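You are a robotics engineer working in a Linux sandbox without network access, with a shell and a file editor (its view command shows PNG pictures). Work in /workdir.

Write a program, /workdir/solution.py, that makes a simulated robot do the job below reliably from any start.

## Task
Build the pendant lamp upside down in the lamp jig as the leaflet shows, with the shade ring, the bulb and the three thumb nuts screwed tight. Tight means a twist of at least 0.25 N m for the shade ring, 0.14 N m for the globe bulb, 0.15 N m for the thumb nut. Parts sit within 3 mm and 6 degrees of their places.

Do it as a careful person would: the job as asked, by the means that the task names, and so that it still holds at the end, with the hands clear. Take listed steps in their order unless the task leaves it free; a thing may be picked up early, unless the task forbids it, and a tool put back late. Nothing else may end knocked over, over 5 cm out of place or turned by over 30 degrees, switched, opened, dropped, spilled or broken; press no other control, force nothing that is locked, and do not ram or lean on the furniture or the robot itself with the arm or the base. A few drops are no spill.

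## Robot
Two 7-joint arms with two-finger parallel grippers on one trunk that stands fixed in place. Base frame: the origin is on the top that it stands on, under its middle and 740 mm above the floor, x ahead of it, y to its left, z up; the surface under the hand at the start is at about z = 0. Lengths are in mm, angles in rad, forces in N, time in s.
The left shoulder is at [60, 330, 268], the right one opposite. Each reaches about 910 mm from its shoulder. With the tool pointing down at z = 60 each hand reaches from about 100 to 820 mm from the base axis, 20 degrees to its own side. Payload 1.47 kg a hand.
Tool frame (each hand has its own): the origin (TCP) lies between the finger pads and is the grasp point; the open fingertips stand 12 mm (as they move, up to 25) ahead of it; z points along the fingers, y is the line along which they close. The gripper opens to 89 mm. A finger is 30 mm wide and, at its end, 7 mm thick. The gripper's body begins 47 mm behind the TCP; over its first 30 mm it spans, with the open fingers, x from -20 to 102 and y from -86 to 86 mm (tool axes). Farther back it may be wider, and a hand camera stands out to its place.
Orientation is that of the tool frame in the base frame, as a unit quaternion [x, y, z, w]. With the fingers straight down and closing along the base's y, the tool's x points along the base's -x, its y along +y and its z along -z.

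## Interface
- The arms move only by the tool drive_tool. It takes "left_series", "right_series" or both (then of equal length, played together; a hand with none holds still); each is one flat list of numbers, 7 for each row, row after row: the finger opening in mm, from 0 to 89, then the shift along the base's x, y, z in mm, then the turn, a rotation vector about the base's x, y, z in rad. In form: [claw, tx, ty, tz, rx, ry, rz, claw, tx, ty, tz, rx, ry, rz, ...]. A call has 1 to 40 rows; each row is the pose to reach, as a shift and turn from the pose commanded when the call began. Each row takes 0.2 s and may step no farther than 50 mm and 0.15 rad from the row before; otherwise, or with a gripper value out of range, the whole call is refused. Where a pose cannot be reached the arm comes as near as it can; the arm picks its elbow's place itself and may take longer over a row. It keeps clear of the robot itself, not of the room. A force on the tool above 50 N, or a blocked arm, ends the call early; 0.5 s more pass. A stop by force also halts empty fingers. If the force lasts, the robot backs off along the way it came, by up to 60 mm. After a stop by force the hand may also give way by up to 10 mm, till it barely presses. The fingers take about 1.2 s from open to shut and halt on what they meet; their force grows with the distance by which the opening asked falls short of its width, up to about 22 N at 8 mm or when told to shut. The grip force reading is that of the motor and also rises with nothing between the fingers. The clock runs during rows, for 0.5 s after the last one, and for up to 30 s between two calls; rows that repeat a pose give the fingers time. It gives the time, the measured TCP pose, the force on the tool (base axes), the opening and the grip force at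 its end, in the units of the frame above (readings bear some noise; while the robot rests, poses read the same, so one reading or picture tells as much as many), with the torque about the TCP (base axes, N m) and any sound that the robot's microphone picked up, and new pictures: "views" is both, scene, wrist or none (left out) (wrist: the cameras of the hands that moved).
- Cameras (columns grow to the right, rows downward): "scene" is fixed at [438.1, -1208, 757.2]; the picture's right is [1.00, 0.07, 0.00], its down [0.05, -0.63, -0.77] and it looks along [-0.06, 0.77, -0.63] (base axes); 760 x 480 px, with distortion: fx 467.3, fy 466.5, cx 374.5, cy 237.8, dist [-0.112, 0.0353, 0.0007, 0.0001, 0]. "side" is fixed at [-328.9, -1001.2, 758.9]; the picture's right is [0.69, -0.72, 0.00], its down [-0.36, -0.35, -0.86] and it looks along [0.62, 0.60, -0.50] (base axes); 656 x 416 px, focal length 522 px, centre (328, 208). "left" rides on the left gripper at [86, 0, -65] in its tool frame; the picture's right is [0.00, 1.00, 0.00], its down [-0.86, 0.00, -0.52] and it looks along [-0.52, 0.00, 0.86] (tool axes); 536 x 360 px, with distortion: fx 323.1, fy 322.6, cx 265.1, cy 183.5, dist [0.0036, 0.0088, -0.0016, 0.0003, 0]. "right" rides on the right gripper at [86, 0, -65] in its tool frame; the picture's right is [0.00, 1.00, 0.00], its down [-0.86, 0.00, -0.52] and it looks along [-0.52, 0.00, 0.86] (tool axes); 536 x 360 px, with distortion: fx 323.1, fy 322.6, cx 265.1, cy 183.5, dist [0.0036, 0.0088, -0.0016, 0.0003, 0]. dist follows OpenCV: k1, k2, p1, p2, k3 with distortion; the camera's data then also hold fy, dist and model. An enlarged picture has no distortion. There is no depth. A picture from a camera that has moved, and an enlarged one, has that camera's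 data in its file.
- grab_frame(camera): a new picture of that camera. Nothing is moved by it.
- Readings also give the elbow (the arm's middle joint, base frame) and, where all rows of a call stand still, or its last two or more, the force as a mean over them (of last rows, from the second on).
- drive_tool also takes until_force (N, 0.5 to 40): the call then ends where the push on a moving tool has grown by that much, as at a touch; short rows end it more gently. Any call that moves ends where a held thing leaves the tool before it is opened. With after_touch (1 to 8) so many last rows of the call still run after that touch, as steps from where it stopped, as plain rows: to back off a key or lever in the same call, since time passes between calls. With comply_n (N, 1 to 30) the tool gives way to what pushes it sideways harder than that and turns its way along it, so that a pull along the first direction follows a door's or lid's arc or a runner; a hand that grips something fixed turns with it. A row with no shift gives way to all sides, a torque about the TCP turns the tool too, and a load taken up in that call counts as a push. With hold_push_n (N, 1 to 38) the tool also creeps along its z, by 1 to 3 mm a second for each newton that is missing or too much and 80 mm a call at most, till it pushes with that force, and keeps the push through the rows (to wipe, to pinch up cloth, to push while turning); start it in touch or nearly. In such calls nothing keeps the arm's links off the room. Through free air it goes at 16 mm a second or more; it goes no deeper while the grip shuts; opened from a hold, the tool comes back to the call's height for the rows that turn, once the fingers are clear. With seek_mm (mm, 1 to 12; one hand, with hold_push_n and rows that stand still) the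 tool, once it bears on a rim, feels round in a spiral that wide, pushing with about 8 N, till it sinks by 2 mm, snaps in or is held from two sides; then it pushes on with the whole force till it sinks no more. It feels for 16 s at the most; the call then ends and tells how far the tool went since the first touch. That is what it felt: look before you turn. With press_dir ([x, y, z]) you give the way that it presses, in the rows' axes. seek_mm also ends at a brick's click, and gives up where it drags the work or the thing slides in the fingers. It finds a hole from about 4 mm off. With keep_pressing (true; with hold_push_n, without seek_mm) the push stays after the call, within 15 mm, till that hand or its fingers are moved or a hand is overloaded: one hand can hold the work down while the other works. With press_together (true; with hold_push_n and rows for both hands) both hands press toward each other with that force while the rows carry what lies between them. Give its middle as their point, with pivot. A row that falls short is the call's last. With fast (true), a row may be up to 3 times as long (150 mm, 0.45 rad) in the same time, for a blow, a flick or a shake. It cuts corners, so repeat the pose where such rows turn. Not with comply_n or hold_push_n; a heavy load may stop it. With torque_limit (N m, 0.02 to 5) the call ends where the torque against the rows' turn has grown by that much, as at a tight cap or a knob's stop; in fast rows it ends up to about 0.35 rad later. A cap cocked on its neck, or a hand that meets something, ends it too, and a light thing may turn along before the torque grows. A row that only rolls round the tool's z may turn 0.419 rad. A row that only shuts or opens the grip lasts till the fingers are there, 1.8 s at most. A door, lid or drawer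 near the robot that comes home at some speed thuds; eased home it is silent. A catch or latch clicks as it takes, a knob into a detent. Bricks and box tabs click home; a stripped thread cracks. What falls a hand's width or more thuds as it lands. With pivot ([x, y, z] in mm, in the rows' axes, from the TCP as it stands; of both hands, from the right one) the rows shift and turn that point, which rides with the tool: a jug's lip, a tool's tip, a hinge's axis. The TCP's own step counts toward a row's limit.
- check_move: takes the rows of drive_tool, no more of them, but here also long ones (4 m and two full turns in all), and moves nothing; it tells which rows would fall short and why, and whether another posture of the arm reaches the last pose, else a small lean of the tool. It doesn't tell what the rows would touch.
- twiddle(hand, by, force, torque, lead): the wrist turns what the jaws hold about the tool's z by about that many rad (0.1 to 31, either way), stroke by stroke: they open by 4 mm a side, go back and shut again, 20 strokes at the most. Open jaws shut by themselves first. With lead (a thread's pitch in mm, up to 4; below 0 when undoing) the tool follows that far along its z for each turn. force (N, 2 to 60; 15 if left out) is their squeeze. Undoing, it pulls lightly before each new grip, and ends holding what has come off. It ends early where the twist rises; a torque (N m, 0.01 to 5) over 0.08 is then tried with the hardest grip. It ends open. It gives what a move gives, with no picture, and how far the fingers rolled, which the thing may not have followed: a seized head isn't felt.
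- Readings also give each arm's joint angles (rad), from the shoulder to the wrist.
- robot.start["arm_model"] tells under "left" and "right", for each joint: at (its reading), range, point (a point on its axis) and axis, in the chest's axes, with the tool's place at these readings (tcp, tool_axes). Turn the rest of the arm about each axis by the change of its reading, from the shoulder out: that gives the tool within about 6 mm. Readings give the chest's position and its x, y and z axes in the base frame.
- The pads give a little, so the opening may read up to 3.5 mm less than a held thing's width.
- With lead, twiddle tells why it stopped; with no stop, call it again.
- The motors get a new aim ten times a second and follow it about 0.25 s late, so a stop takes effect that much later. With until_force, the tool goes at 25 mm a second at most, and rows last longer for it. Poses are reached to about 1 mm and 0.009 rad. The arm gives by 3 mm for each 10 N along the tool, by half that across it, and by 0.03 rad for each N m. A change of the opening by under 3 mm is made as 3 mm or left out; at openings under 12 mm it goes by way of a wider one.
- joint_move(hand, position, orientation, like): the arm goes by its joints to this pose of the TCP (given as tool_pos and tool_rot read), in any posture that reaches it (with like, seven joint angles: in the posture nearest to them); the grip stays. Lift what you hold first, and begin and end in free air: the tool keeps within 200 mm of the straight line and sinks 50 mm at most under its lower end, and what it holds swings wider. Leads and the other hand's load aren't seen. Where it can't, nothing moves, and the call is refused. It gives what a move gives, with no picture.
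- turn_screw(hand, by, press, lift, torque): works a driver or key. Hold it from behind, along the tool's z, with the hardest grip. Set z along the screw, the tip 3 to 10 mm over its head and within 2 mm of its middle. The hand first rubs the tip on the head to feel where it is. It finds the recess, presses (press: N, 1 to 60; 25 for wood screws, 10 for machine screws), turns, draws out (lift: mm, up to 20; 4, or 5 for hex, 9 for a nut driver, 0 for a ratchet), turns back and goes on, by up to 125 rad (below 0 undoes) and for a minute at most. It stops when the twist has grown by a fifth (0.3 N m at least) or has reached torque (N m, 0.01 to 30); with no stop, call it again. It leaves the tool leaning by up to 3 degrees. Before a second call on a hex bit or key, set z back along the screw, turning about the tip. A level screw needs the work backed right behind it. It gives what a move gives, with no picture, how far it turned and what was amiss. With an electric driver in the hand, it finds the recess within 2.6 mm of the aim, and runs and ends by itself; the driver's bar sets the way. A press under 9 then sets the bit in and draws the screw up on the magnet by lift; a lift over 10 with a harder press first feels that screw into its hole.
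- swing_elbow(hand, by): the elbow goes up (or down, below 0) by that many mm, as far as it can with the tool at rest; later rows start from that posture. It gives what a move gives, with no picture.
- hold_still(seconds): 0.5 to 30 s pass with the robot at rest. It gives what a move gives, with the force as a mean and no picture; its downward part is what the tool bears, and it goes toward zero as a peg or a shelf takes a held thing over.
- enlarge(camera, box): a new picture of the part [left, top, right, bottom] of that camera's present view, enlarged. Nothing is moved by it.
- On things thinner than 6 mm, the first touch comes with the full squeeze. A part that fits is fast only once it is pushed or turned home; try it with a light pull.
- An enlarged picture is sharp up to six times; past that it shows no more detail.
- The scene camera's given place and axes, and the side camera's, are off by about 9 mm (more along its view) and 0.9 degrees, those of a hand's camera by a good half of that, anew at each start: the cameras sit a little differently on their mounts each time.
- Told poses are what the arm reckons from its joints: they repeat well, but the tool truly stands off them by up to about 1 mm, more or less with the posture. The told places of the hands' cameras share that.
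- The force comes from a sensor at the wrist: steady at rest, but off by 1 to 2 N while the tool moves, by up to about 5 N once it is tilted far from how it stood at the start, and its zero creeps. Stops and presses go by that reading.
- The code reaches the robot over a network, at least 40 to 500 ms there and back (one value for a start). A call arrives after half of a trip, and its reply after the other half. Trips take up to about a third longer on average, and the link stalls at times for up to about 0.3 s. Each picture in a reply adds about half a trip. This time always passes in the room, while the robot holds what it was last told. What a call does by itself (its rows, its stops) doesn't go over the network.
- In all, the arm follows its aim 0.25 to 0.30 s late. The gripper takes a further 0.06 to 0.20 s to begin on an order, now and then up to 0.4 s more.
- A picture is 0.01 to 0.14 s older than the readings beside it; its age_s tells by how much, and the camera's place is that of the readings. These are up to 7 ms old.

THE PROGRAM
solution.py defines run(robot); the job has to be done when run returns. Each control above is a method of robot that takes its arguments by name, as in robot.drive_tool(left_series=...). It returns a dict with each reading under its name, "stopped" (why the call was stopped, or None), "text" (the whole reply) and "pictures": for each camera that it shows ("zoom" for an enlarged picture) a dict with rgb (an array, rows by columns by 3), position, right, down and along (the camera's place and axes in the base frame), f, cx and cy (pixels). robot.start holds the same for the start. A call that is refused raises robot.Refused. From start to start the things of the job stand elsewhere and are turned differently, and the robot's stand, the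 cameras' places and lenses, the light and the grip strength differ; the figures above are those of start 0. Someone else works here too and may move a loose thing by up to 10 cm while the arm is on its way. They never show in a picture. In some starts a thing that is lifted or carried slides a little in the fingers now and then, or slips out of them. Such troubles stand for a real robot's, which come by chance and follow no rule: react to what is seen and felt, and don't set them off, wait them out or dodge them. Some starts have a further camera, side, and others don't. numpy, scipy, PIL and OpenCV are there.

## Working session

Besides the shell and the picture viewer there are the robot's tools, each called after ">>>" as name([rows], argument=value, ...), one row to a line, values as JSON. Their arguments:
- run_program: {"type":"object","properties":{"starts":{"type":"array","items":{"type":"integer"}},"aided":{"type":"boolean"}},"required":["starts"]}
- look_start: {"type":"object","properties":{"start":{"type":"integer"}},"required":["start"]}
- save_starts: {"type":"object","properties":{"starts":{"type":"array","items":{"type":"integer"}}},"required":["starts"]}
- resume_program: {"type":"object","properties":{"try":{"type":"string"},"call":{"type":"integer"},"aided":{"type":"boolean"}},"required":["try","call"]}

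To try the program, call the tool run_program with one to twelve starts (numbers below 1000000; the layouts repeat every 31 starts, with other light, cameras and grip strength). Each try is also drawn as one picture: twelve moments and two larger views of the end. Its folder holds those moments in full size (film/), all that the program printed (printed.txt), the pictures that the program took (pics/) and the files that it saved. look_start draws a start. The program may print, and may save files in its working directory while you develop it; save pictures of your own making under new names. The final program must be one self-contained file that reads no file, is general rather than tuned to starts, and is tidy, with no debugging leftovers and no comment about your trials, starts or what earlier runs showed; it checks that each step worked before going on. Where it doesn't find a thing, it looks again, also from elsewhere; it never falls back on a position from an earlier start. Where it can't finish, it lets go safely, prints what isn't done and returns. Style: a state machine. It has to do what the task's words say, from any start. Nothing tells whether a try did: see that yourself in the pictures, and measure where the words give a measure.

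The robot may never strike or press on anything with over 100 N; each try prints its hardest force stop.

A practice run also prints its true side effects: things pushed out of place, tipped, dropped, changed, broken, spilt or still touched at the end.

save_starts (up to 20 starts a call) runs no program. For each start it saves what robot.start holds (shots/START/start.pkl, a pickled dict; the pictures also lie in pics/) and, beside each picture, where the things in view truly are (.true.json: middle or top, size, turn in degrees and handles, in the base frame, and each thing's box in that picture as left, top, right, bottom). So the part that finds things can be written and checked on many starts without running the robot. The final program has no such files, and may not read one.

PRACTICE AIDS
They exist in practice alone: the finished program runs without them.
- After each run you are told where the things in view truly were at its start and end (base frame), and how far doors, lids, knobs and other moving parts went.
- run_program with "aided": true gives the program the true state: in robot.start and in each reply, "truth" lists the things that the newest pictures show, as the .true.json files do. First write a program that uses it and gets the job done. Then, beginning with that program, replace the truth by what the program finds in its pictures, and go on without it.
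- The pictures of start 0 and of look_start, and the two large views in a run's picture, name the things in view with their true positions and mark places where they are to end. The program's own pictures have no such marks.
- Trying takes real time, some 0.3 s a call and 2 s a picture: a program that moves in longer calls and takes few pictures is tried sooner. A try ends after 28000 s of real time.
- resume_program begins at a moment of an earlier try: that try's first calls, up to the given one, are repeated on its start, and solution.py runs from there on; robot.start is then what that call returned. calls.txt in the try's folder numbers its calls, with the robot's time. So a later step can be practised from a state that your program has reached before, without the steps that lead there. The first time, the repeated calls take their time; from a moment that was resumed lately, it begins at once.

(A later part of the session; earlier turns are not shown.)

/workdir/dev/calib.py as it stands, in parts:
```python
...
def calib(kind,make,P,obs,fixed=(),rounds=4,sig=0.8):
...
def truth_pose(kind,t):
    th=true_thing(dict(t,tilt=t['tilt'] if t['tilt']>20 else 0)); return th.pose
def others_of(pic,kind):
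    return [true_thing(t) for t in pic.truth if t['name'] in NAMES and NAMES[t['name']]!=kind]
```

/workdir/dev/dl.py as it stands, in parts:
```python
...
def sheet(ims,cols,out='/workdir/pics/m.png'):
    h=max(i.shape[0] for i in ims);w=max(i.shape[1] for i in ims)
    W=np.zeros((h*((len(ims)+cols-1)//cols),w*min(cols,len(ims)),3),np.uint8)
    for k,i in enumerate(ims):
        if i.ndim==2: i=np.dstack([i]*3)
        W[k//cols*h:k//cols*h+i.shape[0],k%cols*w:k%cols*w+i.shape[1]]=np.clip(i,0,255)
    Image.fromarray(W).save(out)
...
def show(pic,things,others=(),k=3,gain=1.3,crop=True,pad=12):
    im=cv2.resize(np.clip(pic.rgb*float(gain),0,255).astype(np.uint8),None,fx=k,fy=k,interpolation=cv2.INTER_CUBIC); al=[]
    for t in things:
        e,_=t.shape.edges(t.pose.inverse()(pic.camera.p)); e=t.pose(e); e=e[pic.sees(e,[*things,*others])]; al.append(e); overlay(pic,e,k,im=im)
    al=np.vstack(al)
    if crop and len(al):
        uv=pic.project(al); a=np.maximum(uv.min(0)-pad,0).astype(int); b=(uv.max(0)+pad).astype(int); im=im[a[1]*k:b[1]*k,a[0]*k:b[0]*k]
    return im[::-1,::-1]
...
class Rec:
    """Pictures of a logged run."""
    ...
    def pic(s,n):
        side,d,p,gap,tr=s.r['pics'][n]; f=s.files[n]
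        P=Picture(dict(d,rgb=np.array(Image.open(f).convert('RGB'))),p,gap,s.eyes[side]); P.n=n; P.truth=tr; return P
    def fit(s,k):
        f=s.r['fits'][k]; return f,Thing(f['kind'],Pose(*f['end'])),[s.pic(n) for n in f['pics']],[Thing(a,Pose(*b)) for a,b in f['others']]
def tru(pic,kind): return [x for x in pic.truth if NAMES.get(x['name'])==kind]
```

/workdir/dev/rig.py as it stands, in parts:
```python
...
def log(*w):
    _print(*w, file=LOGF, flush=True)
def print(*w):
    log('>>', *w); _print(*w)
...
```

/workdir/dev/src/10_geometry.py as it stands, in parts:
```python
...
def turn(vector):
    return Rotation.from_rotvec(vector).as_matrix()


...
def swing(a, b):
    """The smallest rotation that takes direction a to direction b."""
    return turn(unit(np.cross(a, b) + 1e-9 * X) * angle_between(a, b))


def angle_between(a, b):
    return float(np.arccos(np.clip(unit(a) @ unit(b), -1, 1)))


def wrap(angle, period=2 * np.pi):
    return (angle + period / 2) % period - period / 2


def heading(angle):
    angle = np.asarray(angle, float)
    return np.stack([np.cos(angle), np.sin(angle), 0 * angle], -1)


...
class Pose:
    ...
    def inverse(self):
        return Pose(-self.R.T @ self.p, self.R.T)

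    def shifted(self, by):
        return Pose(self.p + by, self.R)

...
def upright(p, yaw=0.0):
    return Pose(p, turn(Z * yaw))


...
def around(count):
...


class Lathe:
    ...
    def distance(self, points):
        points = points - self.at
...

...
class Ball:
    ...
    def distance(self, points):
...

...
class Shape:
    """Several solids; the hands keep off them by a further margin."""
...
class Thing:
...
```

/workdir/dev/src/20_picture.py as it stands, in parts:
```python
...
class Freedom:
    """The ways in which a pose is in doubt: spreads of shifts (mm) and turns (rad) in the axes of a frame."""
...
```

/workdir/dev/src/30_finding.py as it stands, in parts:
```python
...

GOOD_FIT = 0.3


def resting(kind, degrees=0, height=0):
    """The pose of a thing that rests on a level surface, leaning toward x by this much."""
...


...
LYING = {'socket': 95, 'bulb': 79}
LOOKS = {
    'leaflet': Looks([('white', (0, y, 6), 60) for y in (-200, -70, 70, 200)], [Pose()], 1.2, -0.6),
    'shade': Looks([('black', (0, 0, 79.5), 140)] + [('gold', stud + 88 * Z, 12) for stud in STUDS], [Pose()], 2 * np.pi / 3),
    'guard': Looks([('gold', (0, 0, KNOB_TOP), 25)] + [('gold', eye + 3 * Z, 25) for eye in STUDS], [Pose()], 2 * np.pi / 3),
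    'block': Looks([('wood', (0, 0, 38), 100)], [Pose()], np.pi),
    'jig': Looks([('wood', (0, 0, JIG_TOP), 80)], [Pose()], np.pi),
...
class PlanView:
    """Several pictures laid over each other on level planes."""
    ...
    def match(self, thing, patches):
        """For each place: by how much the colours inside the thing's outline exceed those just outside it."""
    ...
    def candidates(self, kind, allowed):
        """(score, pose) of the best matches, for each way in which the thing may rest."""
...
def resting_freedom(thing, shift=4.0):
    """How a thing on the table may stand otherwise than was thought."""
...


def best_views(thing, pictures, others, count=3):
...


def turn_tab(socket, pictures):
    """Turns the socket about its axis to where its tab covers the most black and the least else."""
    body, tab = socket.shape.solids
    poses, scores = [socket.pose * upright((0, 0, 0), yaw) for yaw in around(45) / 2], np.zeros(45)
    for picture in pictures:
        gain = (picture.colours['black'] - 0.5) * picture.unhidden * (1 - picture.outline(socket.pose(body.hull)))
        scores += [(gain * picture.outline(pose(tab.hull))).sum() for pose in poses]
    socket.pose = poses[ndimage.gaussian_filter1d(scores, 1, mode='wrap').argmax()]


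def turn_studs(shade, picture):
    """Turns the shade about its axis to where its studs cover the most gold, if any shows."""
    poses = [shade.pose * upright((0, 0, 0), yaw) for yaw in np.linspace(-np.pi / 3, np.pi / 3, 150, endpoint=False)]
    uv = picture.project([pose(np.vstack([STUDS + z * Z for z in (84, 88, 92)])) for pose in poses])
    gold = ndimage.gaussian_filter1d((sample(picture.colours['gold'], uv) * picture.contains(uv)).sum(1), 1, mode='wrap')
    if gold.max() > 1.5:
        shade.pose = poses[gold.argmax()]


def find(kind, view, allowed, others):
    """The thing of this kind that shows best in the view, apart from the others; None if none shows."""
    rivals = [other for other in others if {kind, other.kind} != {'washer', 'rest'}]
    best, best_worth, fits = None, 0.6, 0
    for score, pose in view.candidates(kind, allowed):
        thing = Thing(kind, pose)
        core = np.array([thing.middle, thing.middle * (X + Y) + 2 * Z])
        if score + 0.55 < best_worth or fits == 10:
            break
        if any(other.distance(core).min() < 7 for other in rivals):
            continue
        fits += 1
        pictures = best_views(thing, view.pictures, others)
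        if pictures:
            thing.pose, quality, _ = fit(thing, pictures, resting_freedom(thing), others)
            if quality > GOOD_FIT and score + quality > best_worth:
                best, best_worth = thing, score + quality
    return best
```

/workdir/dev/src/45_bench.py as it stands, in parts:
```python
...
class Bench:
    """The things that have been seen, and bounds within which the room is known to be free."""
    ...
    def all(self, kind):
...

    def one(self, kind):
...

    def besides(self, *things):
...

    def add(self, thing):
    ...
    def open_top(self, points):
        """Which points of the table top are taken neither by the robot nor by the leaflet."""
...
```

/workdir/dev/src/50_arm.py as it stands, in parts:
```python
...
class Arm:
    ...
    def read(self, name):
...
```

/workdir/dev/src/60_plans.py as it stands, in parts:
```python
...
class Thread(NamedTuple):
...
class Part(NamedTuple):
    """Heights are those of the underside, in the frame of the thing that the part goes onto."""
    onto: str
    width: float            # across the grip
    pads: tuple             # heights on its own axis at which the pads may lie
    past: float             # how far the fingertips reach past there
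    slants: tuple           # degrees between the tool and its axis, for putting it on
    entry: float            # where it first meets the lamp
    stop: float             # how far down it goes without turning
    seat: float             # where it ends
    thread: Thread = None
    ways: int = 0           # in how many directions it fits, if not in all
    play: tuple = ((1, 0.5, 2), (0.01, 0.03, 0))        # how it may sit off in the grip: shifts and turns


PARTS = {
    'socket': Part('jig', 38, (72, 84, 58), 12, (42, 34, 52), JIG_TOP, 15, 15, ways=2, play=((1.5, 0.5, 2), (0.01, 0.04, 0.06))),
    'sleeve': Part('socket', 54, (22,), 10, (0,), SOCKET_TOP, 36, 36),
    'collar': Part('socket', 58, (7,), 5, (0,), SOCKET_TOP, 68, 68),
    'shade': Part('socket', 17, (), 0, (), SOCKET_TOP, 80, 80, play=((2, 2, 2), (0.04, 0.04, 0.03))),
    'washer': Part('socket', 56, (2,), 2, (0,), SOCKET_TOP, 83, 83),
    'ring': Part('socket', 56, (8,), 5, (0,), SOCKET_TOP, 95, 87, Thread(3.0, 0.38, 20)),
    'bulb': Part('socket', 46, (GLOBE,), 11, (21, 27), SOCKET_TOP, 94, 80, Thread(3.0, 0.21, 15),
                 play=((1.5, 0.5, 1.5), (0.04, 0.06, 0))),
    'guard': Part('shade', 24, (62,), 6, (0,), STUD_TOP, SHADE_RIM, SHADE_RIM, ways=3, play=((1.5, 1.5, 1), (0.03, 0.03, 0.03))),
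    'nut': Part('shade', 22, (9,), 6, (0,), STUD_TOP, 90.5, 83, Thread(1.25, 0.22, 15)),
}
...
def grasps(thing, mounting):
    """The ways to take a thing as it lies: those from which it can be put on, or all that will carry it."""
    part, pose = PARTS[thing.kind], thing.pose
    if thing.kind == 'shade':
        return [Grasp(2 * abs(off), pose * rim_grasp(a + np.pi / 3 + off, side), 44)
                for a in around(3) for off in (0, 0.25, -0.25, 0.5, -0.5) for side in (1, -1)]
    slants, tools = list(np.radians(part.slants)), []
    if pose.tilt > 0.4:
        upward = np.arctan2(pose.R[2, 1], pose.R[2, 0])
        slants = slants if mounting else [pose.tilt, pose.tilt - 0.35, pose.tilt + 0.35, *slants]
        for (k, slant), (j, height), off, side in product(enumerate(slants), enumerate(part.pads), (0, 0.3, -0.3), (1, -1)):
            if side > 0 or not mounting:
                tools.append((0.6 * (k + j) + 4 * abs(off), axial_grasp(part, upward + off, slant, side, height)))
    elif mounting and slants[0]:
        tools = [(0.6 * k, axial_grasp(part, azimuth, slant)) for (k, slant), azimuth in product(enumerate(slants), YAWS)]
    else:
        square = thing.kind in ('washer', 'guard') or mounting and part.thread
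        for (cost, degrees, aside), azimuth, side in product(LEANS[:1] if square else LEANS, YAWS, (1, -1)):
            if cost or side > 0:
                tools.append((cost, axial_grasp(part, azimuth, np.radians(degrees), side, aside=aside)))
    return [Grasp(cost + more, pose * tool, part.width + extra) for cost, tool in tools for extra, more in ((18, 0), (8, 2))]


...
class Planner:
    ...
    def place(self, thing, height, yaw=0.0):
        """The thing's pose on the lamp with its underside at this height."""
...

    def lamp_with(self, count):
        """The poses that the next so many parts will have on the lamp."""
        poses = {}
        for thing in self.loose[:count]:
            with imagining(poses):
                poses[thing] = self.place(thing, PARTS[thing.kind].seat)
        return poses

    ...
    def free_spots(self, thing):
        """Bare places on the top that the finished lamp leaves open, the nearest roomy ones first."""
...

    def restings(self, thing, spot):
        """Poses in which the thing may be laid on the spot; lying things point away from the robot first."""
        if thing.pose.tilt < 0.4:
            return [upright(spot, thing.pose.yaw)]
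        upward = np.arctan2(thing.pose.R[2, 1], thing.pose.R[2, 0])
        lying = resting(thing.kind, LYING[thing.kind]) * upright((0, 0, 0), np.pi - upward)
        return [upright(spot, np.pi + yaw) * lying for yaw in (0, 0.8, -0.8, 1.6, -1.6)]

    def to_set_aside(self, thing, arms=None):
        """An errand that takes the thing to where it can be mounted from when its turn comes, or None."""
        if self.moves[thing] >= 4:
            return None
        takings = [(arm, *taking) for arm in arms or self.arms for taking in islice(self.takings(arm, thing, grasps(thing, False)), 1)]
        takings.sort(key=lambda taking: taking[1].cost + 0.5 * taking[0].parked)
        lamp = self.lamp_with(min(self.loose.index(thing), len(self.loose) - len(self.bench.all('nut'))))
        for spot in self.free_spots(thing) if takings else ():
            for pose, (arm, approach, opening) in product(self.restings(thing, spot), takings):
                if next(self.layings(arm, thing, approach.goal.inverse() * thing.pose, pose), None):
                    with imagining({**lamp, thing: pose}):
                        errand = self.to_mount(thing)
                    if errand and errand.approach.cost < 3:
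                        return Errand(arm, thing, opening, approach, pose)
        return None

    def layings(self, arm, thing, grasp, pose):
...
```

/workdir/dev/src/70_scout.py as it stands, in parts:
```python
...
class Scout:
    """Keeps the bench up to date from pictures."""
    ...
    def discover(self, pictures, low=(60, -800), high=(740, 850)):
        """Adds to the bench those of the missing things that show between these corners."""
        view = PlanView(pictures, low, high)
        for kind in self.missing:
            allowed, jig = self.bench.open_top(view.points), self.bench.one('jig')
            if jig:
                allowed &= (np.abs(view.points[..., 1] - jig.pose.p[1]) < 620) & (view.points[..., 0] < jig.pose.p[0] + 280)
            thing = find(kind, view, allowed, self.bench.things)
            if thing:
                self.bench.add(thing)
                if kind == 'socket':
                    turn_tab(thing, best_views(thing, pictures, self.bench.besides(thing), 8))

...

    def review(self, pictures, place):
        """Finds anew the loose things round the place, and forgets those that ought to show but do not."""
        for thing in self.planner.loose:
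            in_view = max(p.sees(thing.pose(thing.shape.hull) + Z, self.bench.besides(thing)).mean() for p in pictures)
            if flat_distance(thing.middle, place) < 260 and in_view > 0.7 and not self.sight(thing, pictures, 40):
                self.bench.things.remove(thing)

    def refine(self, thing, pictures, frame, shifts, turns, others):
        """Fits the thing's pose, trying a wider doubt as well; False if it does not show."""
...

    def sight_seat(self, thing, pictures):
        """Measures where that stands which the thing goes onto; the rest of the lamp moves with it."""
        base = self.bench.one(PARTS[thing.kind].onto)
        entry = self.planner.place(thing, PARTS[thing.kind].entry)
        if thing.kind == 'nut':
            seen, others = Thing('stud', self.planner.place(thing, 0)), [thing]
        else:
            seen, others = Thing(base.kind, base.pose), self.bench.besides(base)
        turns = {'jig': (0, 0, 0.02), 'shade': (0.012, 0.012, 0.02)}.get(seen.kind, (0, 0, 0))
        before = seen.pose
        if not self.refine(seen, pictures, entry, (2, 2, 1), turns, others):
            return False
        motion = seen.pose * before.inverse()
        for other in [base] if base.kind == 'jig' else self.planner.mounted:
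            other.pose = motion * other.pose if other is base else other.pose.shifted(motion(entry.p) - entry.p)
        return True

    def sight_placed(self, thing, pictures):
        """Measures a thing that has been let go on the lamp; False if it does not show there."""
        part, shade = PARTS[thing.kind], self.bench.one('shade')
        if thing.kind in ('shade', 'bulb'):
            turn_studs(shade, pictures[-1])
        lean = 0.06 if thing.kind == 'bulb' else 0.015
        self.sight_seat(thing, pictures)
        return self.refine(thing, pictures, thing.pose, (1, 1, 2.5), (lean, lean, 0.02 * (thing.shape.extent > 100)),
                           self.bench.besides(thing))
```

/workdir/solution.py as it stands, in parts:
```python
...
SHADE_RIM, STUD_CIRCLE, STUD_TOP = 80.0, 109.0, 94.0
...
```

```bash
cd /workdir/dev; python3 - <<'E'
import re
def sub(f,a,b):
    s=open(f).read(); assert s.count(a)==1,(f,a,s.count(a)); open(f,'w').write(s.replace(a,b))
f='src/30_finding.py'
s=open(f).read()
a=s.index('def turn_tab'); b=s.index('def turn_studs')
s=s[:a]+'''def turn_tab(socket, pictures, others):
    """Turns the socket about its axis to where the edges of its tab show best."""
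    body, tab = (Shape(solid) for solid in socket.shape.solids)
    others = [Thing('body', socket.pose, body), *others]
    tabs = [Thing('tab', socket.pose * upright((0, 0, 0), yaw), tab) for yaw in around(10) / 2]
    fits = [fit(tab, pictures, Freedom(tab.pose, (0.4, 0.4, 0.4), (0, 0, 0.14)), others) for tab in tabs]
    socket.pose = Pose(socket.pose.p, max(fits, key=lambda found: found[1])[0].R)


'''+s[b:]
a=s.index('def find(')
s=s[:a]+'''def fit_resting(thing, pictures, others, shift=4.0):
    """Fits a thing on the table to the pictures that show it best; gives how well its edges show there."""
    pictures, quality = best_views(thing, pictures, others), 0.0
    if pictures:
        thing.pose, quality, _ = fit(thing, pictures, resting_freedom(thing, shift), others)
        if thing.kind == 'socket' and quality > GOOD_FIT - 0.1:
            turn_tab(thing, pictures, others)
            thing.pose, quality, _ = fit(thing, pictures, resting_freedom(thing, 1.5), others)
    return quality


def find(kind, view, allowed, others):
    """The thing of this kind that shows best in the view, apart from the others, and how well it does."""
    rivals = [other for other in others if {kind, other.kind} != {'washer', 'rest'}]
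    best, best_worth, fits = (None, 0.0), 0.6, 0
    for score, pose in view.candidates(kind, allowed):
        thing = Thing(kind, pose)
        core = np.array([thing.middle, thing.middle * (X + Y) + 2 * Z])
        if score + 0.6 < best_worth or fits == 10:
            break
        if all(other.distance(core).min() > 7 for other in rivals):
            fits += 1
            quality = fit_resting(thing, view.pictures, others)
            if quality > GOOD_FIT and score + quality > best_worth:
                best, best_worth = (thing, quality), score + quality
    return best
'''
open(f,'w').write(s)
E
cat t6.py; cat t7.py
```

```text
exec(open('/workdir/dev/dl.py').read())
for s in [int(a) for a in sys.argv[1:]] or SURV:
    t0=time.time(); P=survey(s); T=true_things(s); V=PlanView(P,(60,-800),(740,850)); found=[]; out=[]
    pts=V.points; allowed=(mast_distance(pts)>10)&(column_distance(pts,(60,330,268))>10)&(column_distance(pts,(60,-330,268))>10)
    for kind in list(LOOKS)+['nut','nut']:
        L=[]
        def DEBUG(k,sc,q,n,t): L.append((sc,q,n,t))
        t=find(kind,V,allowed,found)
        if t is None: out.append(f'{kind} NONE {[(round(float(a),2),round(b,2),x.middle.round()) for a,b,c,x in L[:2]]}'); continue
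        found.append(t); sc,q,n,_=[l for l in L if l[3] is t][0]; sec=max([l[0]+l[1] for l in L if flat_distance(l[3].middle,t.middle)>25 and kind!='nut'],default=0)
        if kind=='leaflet': allowed=allowed&((pts-t.pose.p)@t.pose.R[:,0]<30)
        if kind=='jig': V=PlanView(P,(60,t.pose.p[1]-480),(t.pose.p[0]+260,t.pose.p[1]+480)); pts=V.points; lf=found[0].pose; allowed=(mast_distance(pts)>10)&(column_distance(pts,(60,330,268))>10)&(column_distance(pts,(60,-330,268))>10)&((pts-lf.p)@lf.R[:,0]<30)
        if kind=='socket': print('   ',[(round(float(a),2),round(b,2),tuple(x.middle[:2].round().tolist()),round(x.pose.tilt*57)) for a,b,c,x in L[:5]])
        tt=[x for x in T if x.kind==kind]
        e=min([flat_distance(x.pose((0,0,x.shape.middle[2])),t.pose((0,0,t.shape.middle[2]))) for x in tt]) if tt else t.pose.p[:2].round(1)
        ex=''
        if kind in('shade','guard'): ex=f' y{np.degrees(wrap(t.pose.yaw-tt[0].pose.yaw,2*np.pi/3)):.0f}'
        if kind=='jig': ex=f' y{np.degrees(t.pose.yaw):.0f}'
        if kind=='leaflet': ex=f' {(t.pose.p-tt[0].pose.p).round()} y{np.degrees(t.pose.yaw-tt[0].pose.yaw):.0f}'
        if kind=='socket': ex=f' t{np.degrees(t.pose.tilt):.0f}'
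        if kind=='bulb': ex=f' a{np.degrees(angle_between(t.pose.axis,tt[0].pose.axis)):.0f}'
        out.append(f'{kind[:3]} {sc:.1f}/{q:.2f}'+(f'/{sec:.1f}' if sec else '')+f' e{np.round(e,1)}{ex}')
    print(s,f'{time.time()-t0:.0f}s',' | '.join(o for o in out if o[:3] in('soc','res') or 'NONE' in o),flush=True)
exec(open('/workdir/dev/dl.py').read()); exec(open('/workdir/dev/fake.py').read())
LY={9:(56,(555,-184),10),13:(46,(566,-278),-1),10:(95,(527,-205),-24),15:(95,(556,-132),83),19:(95,(365,-210),150),25:(95,(421,-235),-102),30:(95,(381,-358),193)}
def world(s):
    T=true_things(s); L=s%31; J={4:(405,270),26:(405,320),16:(305,-130)}.get(L,(405,-130))
    for t in T:
        if t.kind=='socket' and L in LY: d,c,y=LY[L]; t.pose=upright((*c,0),np.radians(y))*resting('socket',d)*upright((0,0,0),np.pi/2)
        if t.kind=='bulb' and L in(9,13): t.pose=t.pose.turned(turn(Z*np.radians(72)),t.middle)
        if t.kind in('shade','guard'): t.pose.p[2]=0
    return T+[Thing('jig',upright((*J,0),np.pi/2))]
if __name__=='__main__' and sys.argv[0].endswith('t7.py'):
  for s in [int(a) for a in sys.argv[1:]]:
    link=Link(Fake(s)); bench=Bench(); L,R=Arm(link,'left',bench),Arm(link,'right',bench); L.other,R.other=R,L
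    for t in world(s): bench.add(t)
    pl=Planner(bench,[L,R]); out=[]; t0=time.time(); worst=0
    while pl.loose:
        t1=time.time(); e=pl.next_errand(); worst=max(worst,time.time()-t1)
        if e is None: out.append('STUCK '+pl.loose[0].kind); break
        t=e.thing; tag=f'{e.arm.side[0].upper()}:{t.kind[:4]}'+(f'/{np.degrees(angle_between(e.approach.goal.axis,-Z)):.0f}' if e.approach.goal.axis[2]>-.99 else '')+(f'({e.approach.cost:.0f})' if e.approach.cost>2 else '')
        if e.spot: out.append(tag+f'>{e.spot.p[0]:.0f},{e.spot.p[1]:.0f}'); t.pose=e.spot; pl.moves[t]+=1
        else:
            g=e.approach.goal.inverse()*t.pose; m=next(pl.mountings(e.arm,t,g)); out.append(tag+(f'[{m.cost:.0f}]' if m.cost>2 else '')); t.pose=(m.goal*g).shifted(Z*(PARTS[t.kind].seat-PARTS[t.kind].stop-3)); pl.mounted.append(t)
        e.arm.parked=False; e.arm.other.parked=True
    print(s,f'{time.time()-t0:.0f}s/{worst:.0f}',' '.join(out),flush=True)
```

```bash
cd /workdir/dev; python3 - <<'E'
def sub(f,a,b):
    s=open(f).read(); assert s.count(a)==1,(f,a,s.count(a)); open(f,'w').write(s.replace(a,b))
def between(f,a,b,new):
    s=open(f).read(); i=s.index(a); j=s.index(b,i) if b else len(s); open(f,'w').write(s[:i]+new+s[j:])
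f='src/60_plans.py'
sub(f,"    ways: int = 0           # in how many directions it fits, if not in all\n","    ways: int = 0           # in how many directions it fits, if not in all\n    mouth: float = 19.0     # how far from its axis it meets the lamp\n")
sub(f,"JIG_TOP, 15, 15, ways=2, play=((1.5, 0.5, 2), (0.01, 0.04, 0.06))),","JIG_TOP, 15, 15, ways=2, mouth=16,\n                   play=((1.5, 0.5, 2), (0.01, 0.04, 0.06))),")
sub(f,"Thread(3.0, 0.21, 15),\n","Thread(3.0, 0.21, 15), mouth=0,\n")
sub(f,"ways=3, play=((1.5, 1.5, 1), (0.03, 0.03, 0.03))),","ways=3, mouth=STUD_CIRCLE,\n                  play=((1.5, 1.5, 1), (0.03, 0.03, 0.03))),")
sub(f,"Thread(1.25, 0.22, 15)),","Thread(1.25, 0.22, 15), mouth=3),")
sub(f,"    elif mounting and slants[0]:","    elif slants[0]:")
sub(f,'''    def lamp_with(self, count):''','''    def standing(self, thing):
        """The thing's pose, reckoned from the foot of the axis that it belongs on."""
        return self.place(thing, 0).inverse() * thing.pose

    def square_up(self):
        """Takes the parts on the lamp to sit just where the jig puts them, each turned as it is."""
        for thing in self.mounted:
            thing.pose = self.place(thing, PARTS[thing.kind].seat, self.standing(thing).yaw)

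    def lamp_with(self, count):''')
between(f,"    def restings(","    def to_set_aside",'''    def restings(self, thing, grasp, spot):
        """Poses in which the thing may be laid on the spot; long things lie, pointing away from the robot first."""
        if thing.kind not in LYING:
            return [upright(spot, thing.pose.yaw)]
        hand = -grasp.inverse().axis
        lying = resting(thing.kind, LYING[thing.kind]) * upright((0, 0, 0), np.pi - np.arctan2(hand[1], hand[0]))
        return [upright(spot, np.pi + yaw) * lying for yaw in (0, 0.8, -0.8, 1.6, -1.6)]

''')
sub(f,'''        for spot in self.free_spots(thing) if takings else ():
            for pose, (arm, approach, opening) in product(self.restings(thing, spot), takings):
                if next(self.layings(arm, thing, approach.goal.inverse() * thing.pose, pose), None):
''','''        for spot, (arm, approach, opening) in product(self.free_spots(thing), takings):
            grasp = approach.goal.inverse() * thing.pose
            for pose in self.restings(thing, grasp, spot):
                if next(self.layings(arm, thing, grasp, pose), None):
''')

f='src/70_scout.py'
between(f,"            thing = find(kind, view, allowed","    def review(",'''            thing, _ = find(kind, view, allowed, self.bench.things)
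            if thing:
                self.bench.add(thing)

    def sight(self, thing, pictures, reach):
        """Finds a loose thing again within that far of where it was; it keeps its turn about its axis if it can."""
        others, old = self.bench.besides(thing), thing.pose
        found = Thing(thing.kind, old)
        quality = fit_resting(found, pictures, others, 2.5)
        if quality < SURE_FIT:
            half = reach + thing.shape.extent + 20
            view = PlanView(pictures, thing.middle - half, thing.middle + half)
            near = np.linalg.norm((view.points - thing.middle)[..., :2], axis=-1) < reach
            rival, rival_quality = find(thing.kind, view, near & self.bench.open_top(view.points), others)
            if rival_quality > quality:
                found, quality = rival, rival_quality
        if quality > FAIR_FIT:
            kept = swing(old.axis, found.pose.axis) @ old.R
            period = np.pi if thing.kind == 'socket' else LOOKS[thing.kind].period
            spin = wrap(Pose(R=kept.T @ found.pose.R).yaw, period) if period else 0
            thing.pose = Pose(found.pose.p, kept @ turn(Z * spin))
        return quality > FAIR_FIT

''')
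between(f,"    def sight_seat(",None,'''    def sight_seat(self, thing, pictures):
        """Measures by how little that which the thing goes onto stands off its place; the lamp moves with it."""
        self.planner.square_up()
        part = PARTS[thing.kind]
        seen = base = self.bench.one(part.onto)
        others, frame = self.bench.things, base.pose * upright(part.entry * Z)
        if thing.kind == 'nut':
            seen, others = Thing('stud', self.planner.place(thing, 0)), [thing]
        turns = {'jig': (0, 0, 0.02), 'shade': (0.008, 0.008, 0.02), 'stud': (0, 0, 0.025)}.get(seen.kind, (0, 0, 0))
        pose, quality, count = fit(seen, pictures, Freedom(frame, (1.5, 1.5, 0.5), turns), others)
        motion = pose * seen.pose.inverse()
        if quality > GOOD_FIT and count > 40 and np.linalg.norm(motion(frame.p) - frame.p) < 4.5:
            for other in self.planner.mounted or [base]:
                other.pose = motion * other.pose

    def sight_placed(self, thing, pictures):
        """Measures a thing that has been let go on the lamp; False if it does not show there."""
        if thing.kind in ('shade', 'ring', 'bulb'):
            turn_studs(self.bench.one('shade'), pictures[-1])
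        height = self.planner.standing(thing).p[2]
        self.sight_seat(thing, pictures)
        thing.pose = self.planner.place(thing, height, self.planner.standing(thing).yaw)
        lean = 0.06 if thing.kind == 'bulb' else 0.015
        shows = self.refine(thing, pictures, thing.pose, (1, 1, 2.5), (lean, lean, 0.02 * (thing.shape.extent > 100)),
                            self.bench.besides(thing))
        pose = self.planner.standing(thing)
        return shows and np.linalg.norm(pose.p[:2]) < 4.5 and pose.tilt < 8 * lean
''')
sub('src/30_finding.py',"GOOD_FIT = 0.3\n","GOOD_FIT, FAIR_FIT, SURE_FIT = 0.3, 0.36, 0.5\n")
E
cat > ev3.py <<'E'
# sight() at hover pictures: from near the truth, and with the thing displaced
exec(open('/workdir/dev/calib.py').read())
import re
rng=np.random.default_rng(2)
for s in (0,2,9,10,17):
    R=Rec(f'029_start{s}'); L=open(R.dir+'/log.txt').read().split('\n'); seen=set()
    for i,l in enumerate(L):
        m=re.match(r'\s+sight@(\d+) .* moved \[.*?\] (\w+) \[(.*?)\]',l)
        if not m: continue
        n,kind=int(m[1]),m[2]
        if R.r['pics'][n][2][2]>300 or n in seen: continue
        seen.add(n); P=R.pic(n); tr=tru(P,kind)
        if not tr: continue
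        b=[x for x in R.r['bench'] if x[0]>=n][0] if [x for x in R.r['bench'] if x[0]>=n] else R.r['bench'][-1]
        p0=np.array(m[3].split(),float); tr=min(tr,key=lambda x:np.linalg.norm(x['centre']-p0))
        T=truth_pose(kind,tr)
        if kind=='socket' and tr['tilt']>20:
            d=np.array(tr['centre'])-p0; T=upright((*tr['centre'][:2],0),np.arctan2(d[1],d[0]))*resting(kind,tr['tilt'])*upright((0,0,0),np.pi/2); T.p[2]+=tr['centre'][2]-T((0,0,51))[2]
        out=[]
        for d in (2,2,8,15,30,70):
            bench=Bench(); bench.shoulders=[np.array([60,330,268.]),np.array([60,-330,268.])]
            for o in others_of(P,kind): bench.things.append(o)
            t=Thing(kind,T.shifted(d*heading(rng.uniform(0,7)))); bench.things.append(t)
            if kind=='socket' and tr['tilt']<20: t.pose=t.pose*upright((0,0,0),1.0)
            q0=fit_resting(Thing(kind,t.pose),[P],bench.besides(t),2.5)
            ok=Scout(bench,None).sight(t,[P],170); e=t.pose((0,0,t.shape.hull[:,2].max()/2))-tr['centre']
            out.append(f"{q0:.2f}"+((f' {e.round(1)}' if d==2 and not out else f' e{np.linalg.norm(e):.0f}') if ok else ' NO')+(f' y{wrap(np.degrees(t.pose.yaw-T.yaw),180):.0f}' if ok and kind=='socket' and tr['tilt']<20 else ''))
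        print(s,n,kind,tr['tilt'],f'slant{np.degrees(angle_between(P.tool.axis,-Z)):.0f}',' | '.join(out),flush=True)
E
time python3 ev3.py
```

```text
< truncated: earlier output is in /tmp/bash_jobs.1000/7e969ca6b915/stdout >
y-0 | 0.12 e0 y-1 | 0.08 e0 y1
0 193 socket 95 slant42 0.50 [-0.4 -0.4 -2. ] | 0.50 e2 | 0.50 e2 | 0.50 e2 | 0.28 NO | 0.26 NO
0 206 socket 95 slant42 0.56 [-0.2 -0.6  0.1] | 0.56 e1 | 0.56 e1 | 0.56 e1 | 0.12 e1 | 0.04 e1
0 327 sleeve 0 slant0 0.57 [0.3 0.3 0.5] | 0.57 e1 | 0.57 e0 | 0.29 e1 | 0.16 e1 | 0.19 e0
0 353 collar 0 slant15 0.59 [-0.2  0.4 -0.8] | 0.59 e1 | 0.59 e1 | 0.59 e1 | 0.21 e1 | 0.12 e1
0 375 washer 0 slant0 0.63 [-0.  -0.7  0. ] | 0.62 e1 | 0.63 e1 | 0.63 e1 | 0.14 e1 | 0.08 e1
0 389 washer 0 slant0 0.63 [ 0.8 -0.3  0.3] | 0.63 e1 | 0.63 e1 | 0.63 e1 | 0.10 e1 | 0.05 e1
0 394 bulb 79 slant0 0.74 [-0.7 -0.4 -0.3] | 0.74 e1 | 0.74 e1 | 0.74 e1 | 0.07 e1 | 0.17 e1
0 410 bulb 79 slant3 0.67 [-0.6  0.1  0.1] | 0.68 e1 | 0.68 e1 | 0.20 e1 | 0.13 e1 | 0.04 e1
0 413 nut 0 slant15 0.64 [-0.5 -0.3  0.1] | 0.64 e0 | 0.64 e1 | 0.23 e1 | 0.10 e1 | 0.15 e1
0 429 nut 0 slant13 0.66 [-0.7 -0.2  0.1] | 0.66 e1 | 0.66 e1 | 0.32 e1 | 0.07 e1 | 0.05 e1
0 434 nut 0 slant0 0.66 [-1.  -0.2 -0.1] | 0.67 e1 | 0.66 e1 | 0.20 e1 | 0.16 e1 | 0.10 e1
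0 450 nut 0 slant2 0.67 [-0.5 -0.5 -0.1] | 0.66 e1 | 0.68 e1 | 0.33 e1 | 0.08 e1 | 0.06 e1
0 453 shade 0 slant43 0.68 [-0.8  0.6 -1.5] | 0.68 e2 | 0.68 e2 | 0.69 e2 | 0.14 e2 | 0.08 e2
0 478 washer 0 slant0 0.65 [ 0.6 -0.6 -0. ] | 0.65 e1 | 0.65 e1 | 0.65 e1 | 0.10 e1 | 0.04 e1
0 572 ring 0 slant0 0.60 [-0.3  0.2 -0.2] | 0.60 e0 | 0.60 e1 | 0.28 e1 | 0.27 e1 | 0.03 e0
2 40 socket 0 slant42 0.50 [ 0.9  0.9 -0.5] y-0 | 0.50 e1 y-0 | 0.50 e1 y-0 | 0.50 e1 y0 | 0.18 NO | 0.28 NO
2 42 socket 0 slant22 0.64 [0.9 1.  0.1] y57 | 0.64 e1 y57 | 0.64 e1 y57 | 0.64 e1 y57 | 0.20 e1 y-54 | 0.09 e1 y-54
2 46 socket 0 slant42 0.52 [ 1.2  0.4 -0.2] y-1 | 0.52 e1 y-1 | 0.52 e1 y-1 | 0.52 e1 y-1 | 0.13 NO | 0.17 e1 y-0
2 69 sleeve 0 slant0 0.52 [ 1.3 -0.1  0.8] | 0.52 e2 | 0.52 e2 | 0.51 e1 | 0.25 e1 | 0.02 e2
2 94 collar 0 slant0 0.64 [ 0.2 -0.1 -0.5] | 0.65 e1 | 0.65 e1 | 0.65 e1 | 0.07 e1 | 0.01 e1
2 128 washer 0 slant0 0.62 [ 0.7 -0.4  0.2] | 0.62 e1 | 0.62 e1 | 0.62 e1 | 0.24 e1 | 0.09 e1
2 142 washer 0 slant1 0.62 [0.7 0.2 0.2] | 0.62 e1 | 0.62 e1 | 0.62 e1 | 0.05 e1 | 0.02 e1
2 145 ring 0 slant0 0.60 [-0.2  0.7 -0.2] | 0.60 e1 | 0.60 e1 | 0.59 e1 | 0.06 e1 | 0.11 e1
2 159 ring 0 slant0 0.59 [-0.2  0.2  0.1] | 0.59 e0 | 0.59 e0 | 0.59 e0 | 0.07 e0 | 0.05 e0
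2 162 shade 0 slant43 0.65 [ 0.3  0.5 -0.3] | 0.65 e1 | 0.65 e1 | 0.64 e1 | 0.16 e1 | 0.09 e1
2 186 washer 0 slant0 0.61 [ 0.9 -0.2  0.6] | 0.61 e1 | 0.61 e1 | 0.61 e1 | 0.09 e1 | 0.05 e1
9 41 socket 55 slant14 0.48 [0.4 0.2 0.3] | 0.49 e0 | 0.49 e0 | 0.36 e1 | 0.25 e1 | 0.39 e1
9 196 socket 95 slant44 0.48 [-5.  -2.5  1.5] | 0.48 e6 | 0.46 e5 | 0.47 e3 | 0.33 NO | 0.21 NO
9 209 socket 95 slant20 0.35 NO | 0.37 e5 | 0.21 NO | 0.22 e47 | 0.24 NO | 0.04 e49
9 211 socket 95 slant51 0.45 [-0.3 -0.3 -0.2] | 0.45 e1 | 0.28 e1 | 0.19 e1 | 0.16 e1 | 0.07 e1
9 213 socket 95 slant20 0.34 NO | 0.36 e50 | 0.36 NO | 0.16 NO | 0.19 e1 | 0.02 e0
9 215 socket 95 slant55 0.47 [-0.1 -0.3 -0.3] | 0.46 e0 | 0.46 e0 | 0.46 e0 | 0.08 e0 | 0.03 e0
9 218 socket 95 slant20 0.31 NO | 0.32 e31 | 0.31 NO | 0.15 e32 | 0.15 NO | 0.30 NO
9 220 socket 95 slant56 0.47 [-0.2 -0.3 -0.3] | 0.47 e1 | 0.47 e1 | 0.25 e1 | 0.12 e0 | 0.09 e0
9 223 socket 95 slant20 0.53 [ 0.4 -0.2 -0.7] | 0.53 e1 | 0.53 e1 | 0.53 e1 | 0.06 NO | 0.10 NO
9 239 socket 95 slant24 0.50 [-0.4  0.4 -1.7] | 0.50 e2 | 0.51 e2 | 0.51 e2 | 0.11 e2 | 0.08 e2
9 244 socket 95 slant43 0.53 [-0.8 -0.1  0.1] | 0.53 e1 | 0.53 e1 | 0.53 e1 | 0.15 e1 | 0.01 e1
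9 384 socket 95 slant50 0.52 [-1.4  0.5 -3.5] | 0.52 e5 | 0.52 e5 | 0.52 e4 | 0.26 NO | 0.11 NO
10 41 socket 94 slant0 0.43 [0.6 0.4 1.3] | 0.43 e1 | 0.43 e1 | 0.43 e1 | 0.17 e2 | 0.23 e2
10 59 socket 94 slant26 0.50 [ 0.7  0.4 -1.1] | 0.49 e1 | 0.49 e1 | 0.28 e1 | 0.14 e1 | 0.15 e1
10 77 socket 95 slant24 0.45 [ 0.3  0.8 -0.7] | 0.45 e1 | 0.45 e1 | 0.43 e2 | 0.16 e1 | 0.22 e1
10 80 socket 95 slant43 0.60 [0.6 0.6 1. ] | 0.59 e1 | 0.60 e1 | 0.59 e1 | 0.10 e1 | 0.07 e1
Still running in the background as job /tmp/bash_jobs.1000/7e969ca6b915 (pid 6784).
```

```bash
sleep 45; head -22 /tmp/bash_jobs.1000/7e969ca6b915/stdout; tail -12 /tmp/bash_jobs.1000/7e969ca6b915/stdout; cat /tmp/bash_jobs.1000/7e969ca6b915/stderr
```

```text
0 41 socket 0 slant42 0.56 [0.3 0.5 0.4] y5 | 0.57 e1 y5 | 0.56 e1 y5 | 0.56 e1 y5 | 0.12 e1 y4 | 0.12 e1 y5
0 43 socket 0 slant15 0.62 [-0.5  0.1 -0.8] y57 | 0.62 e1 y57 | 0.61 e1 y57 | 0.12 e1 y43 | 0.09 e1 y43 | 0.06 e1 y43
0 47 socket 0 slant42 0.56 [-0.3 -0.2 -0.1] y-1 | 0.55 e0 y2 | 0.55 e0 y0 | 0.56 e1 y-0 | 0.12 e0 y-1 | 0.08 e0 y1
0 193 socket 95 slant42 0.50 [-0.4 -0.4 -2. ] | 0.50 e2 | 0.50 e2 | 0.50 e2 | 0.28 NO | 0.26 NO
0 206 socket 95 slant42 0.56 [-0.2 -0.6  0.1] | 0.56 e1 | 0.56 e1 | 0.56 e1 | 0.12 e1 | 0.04 e1
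0 327 sleeve 0 slant0 0.57 [0.3 0.3 0.5] | 0.57 e1 | 0.57 e0 | 0.29 e1 | 0.16 e1 | 0.19 e0
0 353 collar 0 slant15 0.59 [-0.2  0.4 -0.8] | 0.59 e1 | 0.59 e1 | 0.59 e1 | 0.21 e1 | 0.12 e1
0 375 washer 0 slant0 0.63 [-0.  -0.7  0. ] | 0.62 e1 | 0.63 e1 | 0.63 e1 | 0.14 e1 | 0.08 e1
0 389 washer 0 slant0 0.63 [ 0.8 -0.3  0.3] | 0.63 e1 | 0.63 e1 | 0.63 e1 | 0.10 e1 | 0.05 e1
0 394 bulb 79 slant0 0.74 [-0.7 -0.4 -0.3] | 0.74 e1 | 0.74 e1 | 0.74 e1 | 0.07 e1 | 0.17 e1
0 410 bulb 79 slant3 0.67 [-0.6  0.1  0.1] | 0.68 e1 | 0.68 e1 | 0.20 e1 | 0.13 e1 | 0.04 e1
0 413 nut 0 slant15 0.64 [-0.5 -0.3  0.1] | 0.64 e0 | 0.64 e1 | 0.23 e1 | 0.10 e1 | 0.15 e1
0 429 nut 0 slant13 0.66 [-0.7 -0.2  0.1] | 0.66 e1 | 0.66 e1 | 0.32 e1 | 0.07 e1 | 0.05 e1
0 434 nut 0 slant0 0.66 [-1.  -0.2 -0.1] | 0.67 e1 | 0.66 e1 | 0.20 e1 | 0.16 e1 | 0.10 e1
0 450 nut 0 slant2 0.67 [-0.5 -0.5 -0.1] | 0.66 e1 | 0.68 e1 | 0.33 e1 | 0.08 e1 | 0.06 e1
0 453 shade 0 slant43 0.68 [-0.8  0.6 -1.5] | 0.68 e2 | 0.68 e2 | 0.69 e2 | 0.14 e2 | 0.08 e2
0 478 washer 0 slant0 0.65 [ 0.6 -0.6 -0. ] | 0.65 e1 | 0.65 e1 | 0.65 e1 | 0.10 e1 | 0.04 e1
0 572 ring 0 slant0 0.60 [-0.3  0.2 -0.2] | 0.60 e0 | 0.60 e1 | 0.28 e1 | 0.27 e1 | 0.03 e0
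2 40 socket 0 slant42 0.50 [ 0.9  0.9 -0.5] y-0 | 0.50 e1 y-0 | 0.50 e1 y-0 | 0.50 e1 y0 | 0.18 NO | 0.28 NO
2 42 socket 0 slant22 0.64 [0.9 1.  0.1] y57 | 0.64 e1 y57 | 0.64 e1 y57 | 0.64 e1 y57 | 0.20 e1 y-54 | 0.09 e1 y-54
2 46 socket 0 slant42 0.52 [ 1.2  0.4 -0.2] y-1 | 0.52 e1 y-1 | 0.52 e1 y-1 | 0.52 e1 y-1 | 0.13 NO | 0.17 e1 y-0
2 69 sleeve 0 slant0 0.52 [ 1.3 -0.1  0.8] | 0.52 e2 | 0.52 e2 | 0.51 e1 | 0.25 e1 | 0.02 e2
9 220 socket 95 slant56 0.47 [-0.2 -0.3 -0.3] | 0.47 e1 | 0.47 e1 | 0.25 e1 | 0.12 e0 | 0.09 e0
9 223 socket 95 slant20 0.53 [ 0.4 -0.2 -0.7] | 0.53 e1 | 0.53 e1 | 0.53 e1 | 0.06 NO | 0.10 NO
9 239 socket 95 slant24 0.50 [-0.4  0.4 -1.7] | 0.50 e2 | 0.51 e2 | 0.51 e2 | 0.11 e2 | 0.08 e2
9 244 socket 95 slant43 0.53 [-0.8 -0.1  0.1] | 0.53 e1 | 0.53 e1 | 0.53 e1 | 0.15 e1 | 0.01 e1
9 384 socket 95 slant50 0.52 [-1.4  0.5 -3.5] | 0.52 e5 | 0.52 e5 | 0.52 e4 | 0.26 NO | 0.11 NO
10 41 socket 94 slant0 0.43 [0.6 0.4 1.3] | 0.43 e1 | 0.43 e1 | 0.43 e1 | 0.17 e2 | 0.23 e2
10 59 socket 94 slant26 0.50 [ 0.7  0.4 -1.1] | 0.49 e1 | 0.49 e1 | 0.28 e1 | 0.14 e1 | 0.15 e1
10 77 socket 95 slant24 0.45 [ 0.3  0.8 -0.7] | 0.45 e1 | 0.45 e1 | 0.43 e2 | 0.16 e1 | 0.22 e1
10 80 socket 95 slant43 0.60 [0.6 0.6 1. ] | 0.59 e1 | 0.60 e1 | 0.59 e1 | 0.10 e1 | 0.07 e1
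10 208 socket 0 slant41 0.54 [-0.4  0.6  0.1] y-0 | 0.54 e1 y0 | 0.54 e1 y0 | 0.23 NO | 0.24 NO | 0.14 e1 y-1
10 211 socket 0 slant13 0.69 [-0.1  0.3  0.5] y57 | 0.69 e1 y57 | 0.69 e1 y57 | 0.11 e0 y61 | 0.13 e0 y61 | 0.03 e0 y61
10 213 socket 0 slant42 0.52 [-0.2  0.8  0.6] y0 | 0.52 e1 y0 | 0.52 e1 y1 | 0.52 e1 y1 | 0.15 NO | 0.06 NO
```

```bash
cd /workdir/dev; cat > ev4.py <<'E'
exec(open('/workdir/dev/calib.py').read())
ims=[]
for s,n in ((0,193),(9,41),(9,196),(9,209),(9,213),(9,384),(10,41),(10,77)):
    R=Rec(f'029_start{s}'); P=R.pic(n); tr=tru(P,'socket')[0]; oth=others_of(P,'socket'); best=(0,None)
    for yaw in around(16):
        T=upright((*tr['centre'][:2],0),yaw)*resting('socket',tr['tilt'])*upright((0,0,0),np.pi/2); T.p[2]+=tr['centre'][2]-T((0,0,51))[2]
        t=Thing('socket',T); t.pose,q,c=fit(t,[P],Freedom(upright(t.middle),(.7,.7,.5),(0,0,.15)),oth)
        if q>best[0]: best=(q,t)
    t=best[1]; q=fit_resting(t,[P],oth,2.5)
    print(s,n,tr['centre'],tr['tilt'],round(best[0],2),round(q,2),(t.pose((0,0,51))-tr['centre']).round(1),np.degrees(t.pose.tilt).round(1))
    im=show(P,[t],oth,k=3,pad=25); f=min(480/im.shape[1],480/im.shape[0]); ims.append(cv2.resize(im,None,fx=f,fy=f,interpolation=cv2.INTER_AREA))
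sheet(ims,4)
print(resting('socket',95)((0,0,51)))
E
python3 ev4.py
```

```text
0 193 [234.0, -138.0, 24.0] 95 0.47 0.5 [-0.4 -0.3 -1.8] 98.1
9 41 [555.0, -184.0, 31.0] 55 0.47 0.48 [0.4 0.2 0.2] 54.0
9 196 [339.0, 192.0, 24.0] 95 0.46 0.47 [-4.5 -2.3  1.2] 94.8
9 209 [339.0, 192.0, 24.0] 95 0.53 0.55 [ 0.2 -0.2 -0.9] 93.6
9 213 [339.0, 192.0, 24.0] 95 0.53 0.53 [ 0.2  0.2 -0.4] 93.5
9 384 [191.0, 203.0, 24.0] 95 0.49 0.52 [-1.7  0.7 -3.4] 100.0
10 41 [527.0, -205.0, 23.0] 94 0.42 0.42 [0.7 0.4 1.2] 94.8
10 77 [263.0, 154.0, 24.0] 95 0.36 0.48 [ 0.4  0.7 -1.1] 94.2
[ 0.04 -0.   22.96]
```

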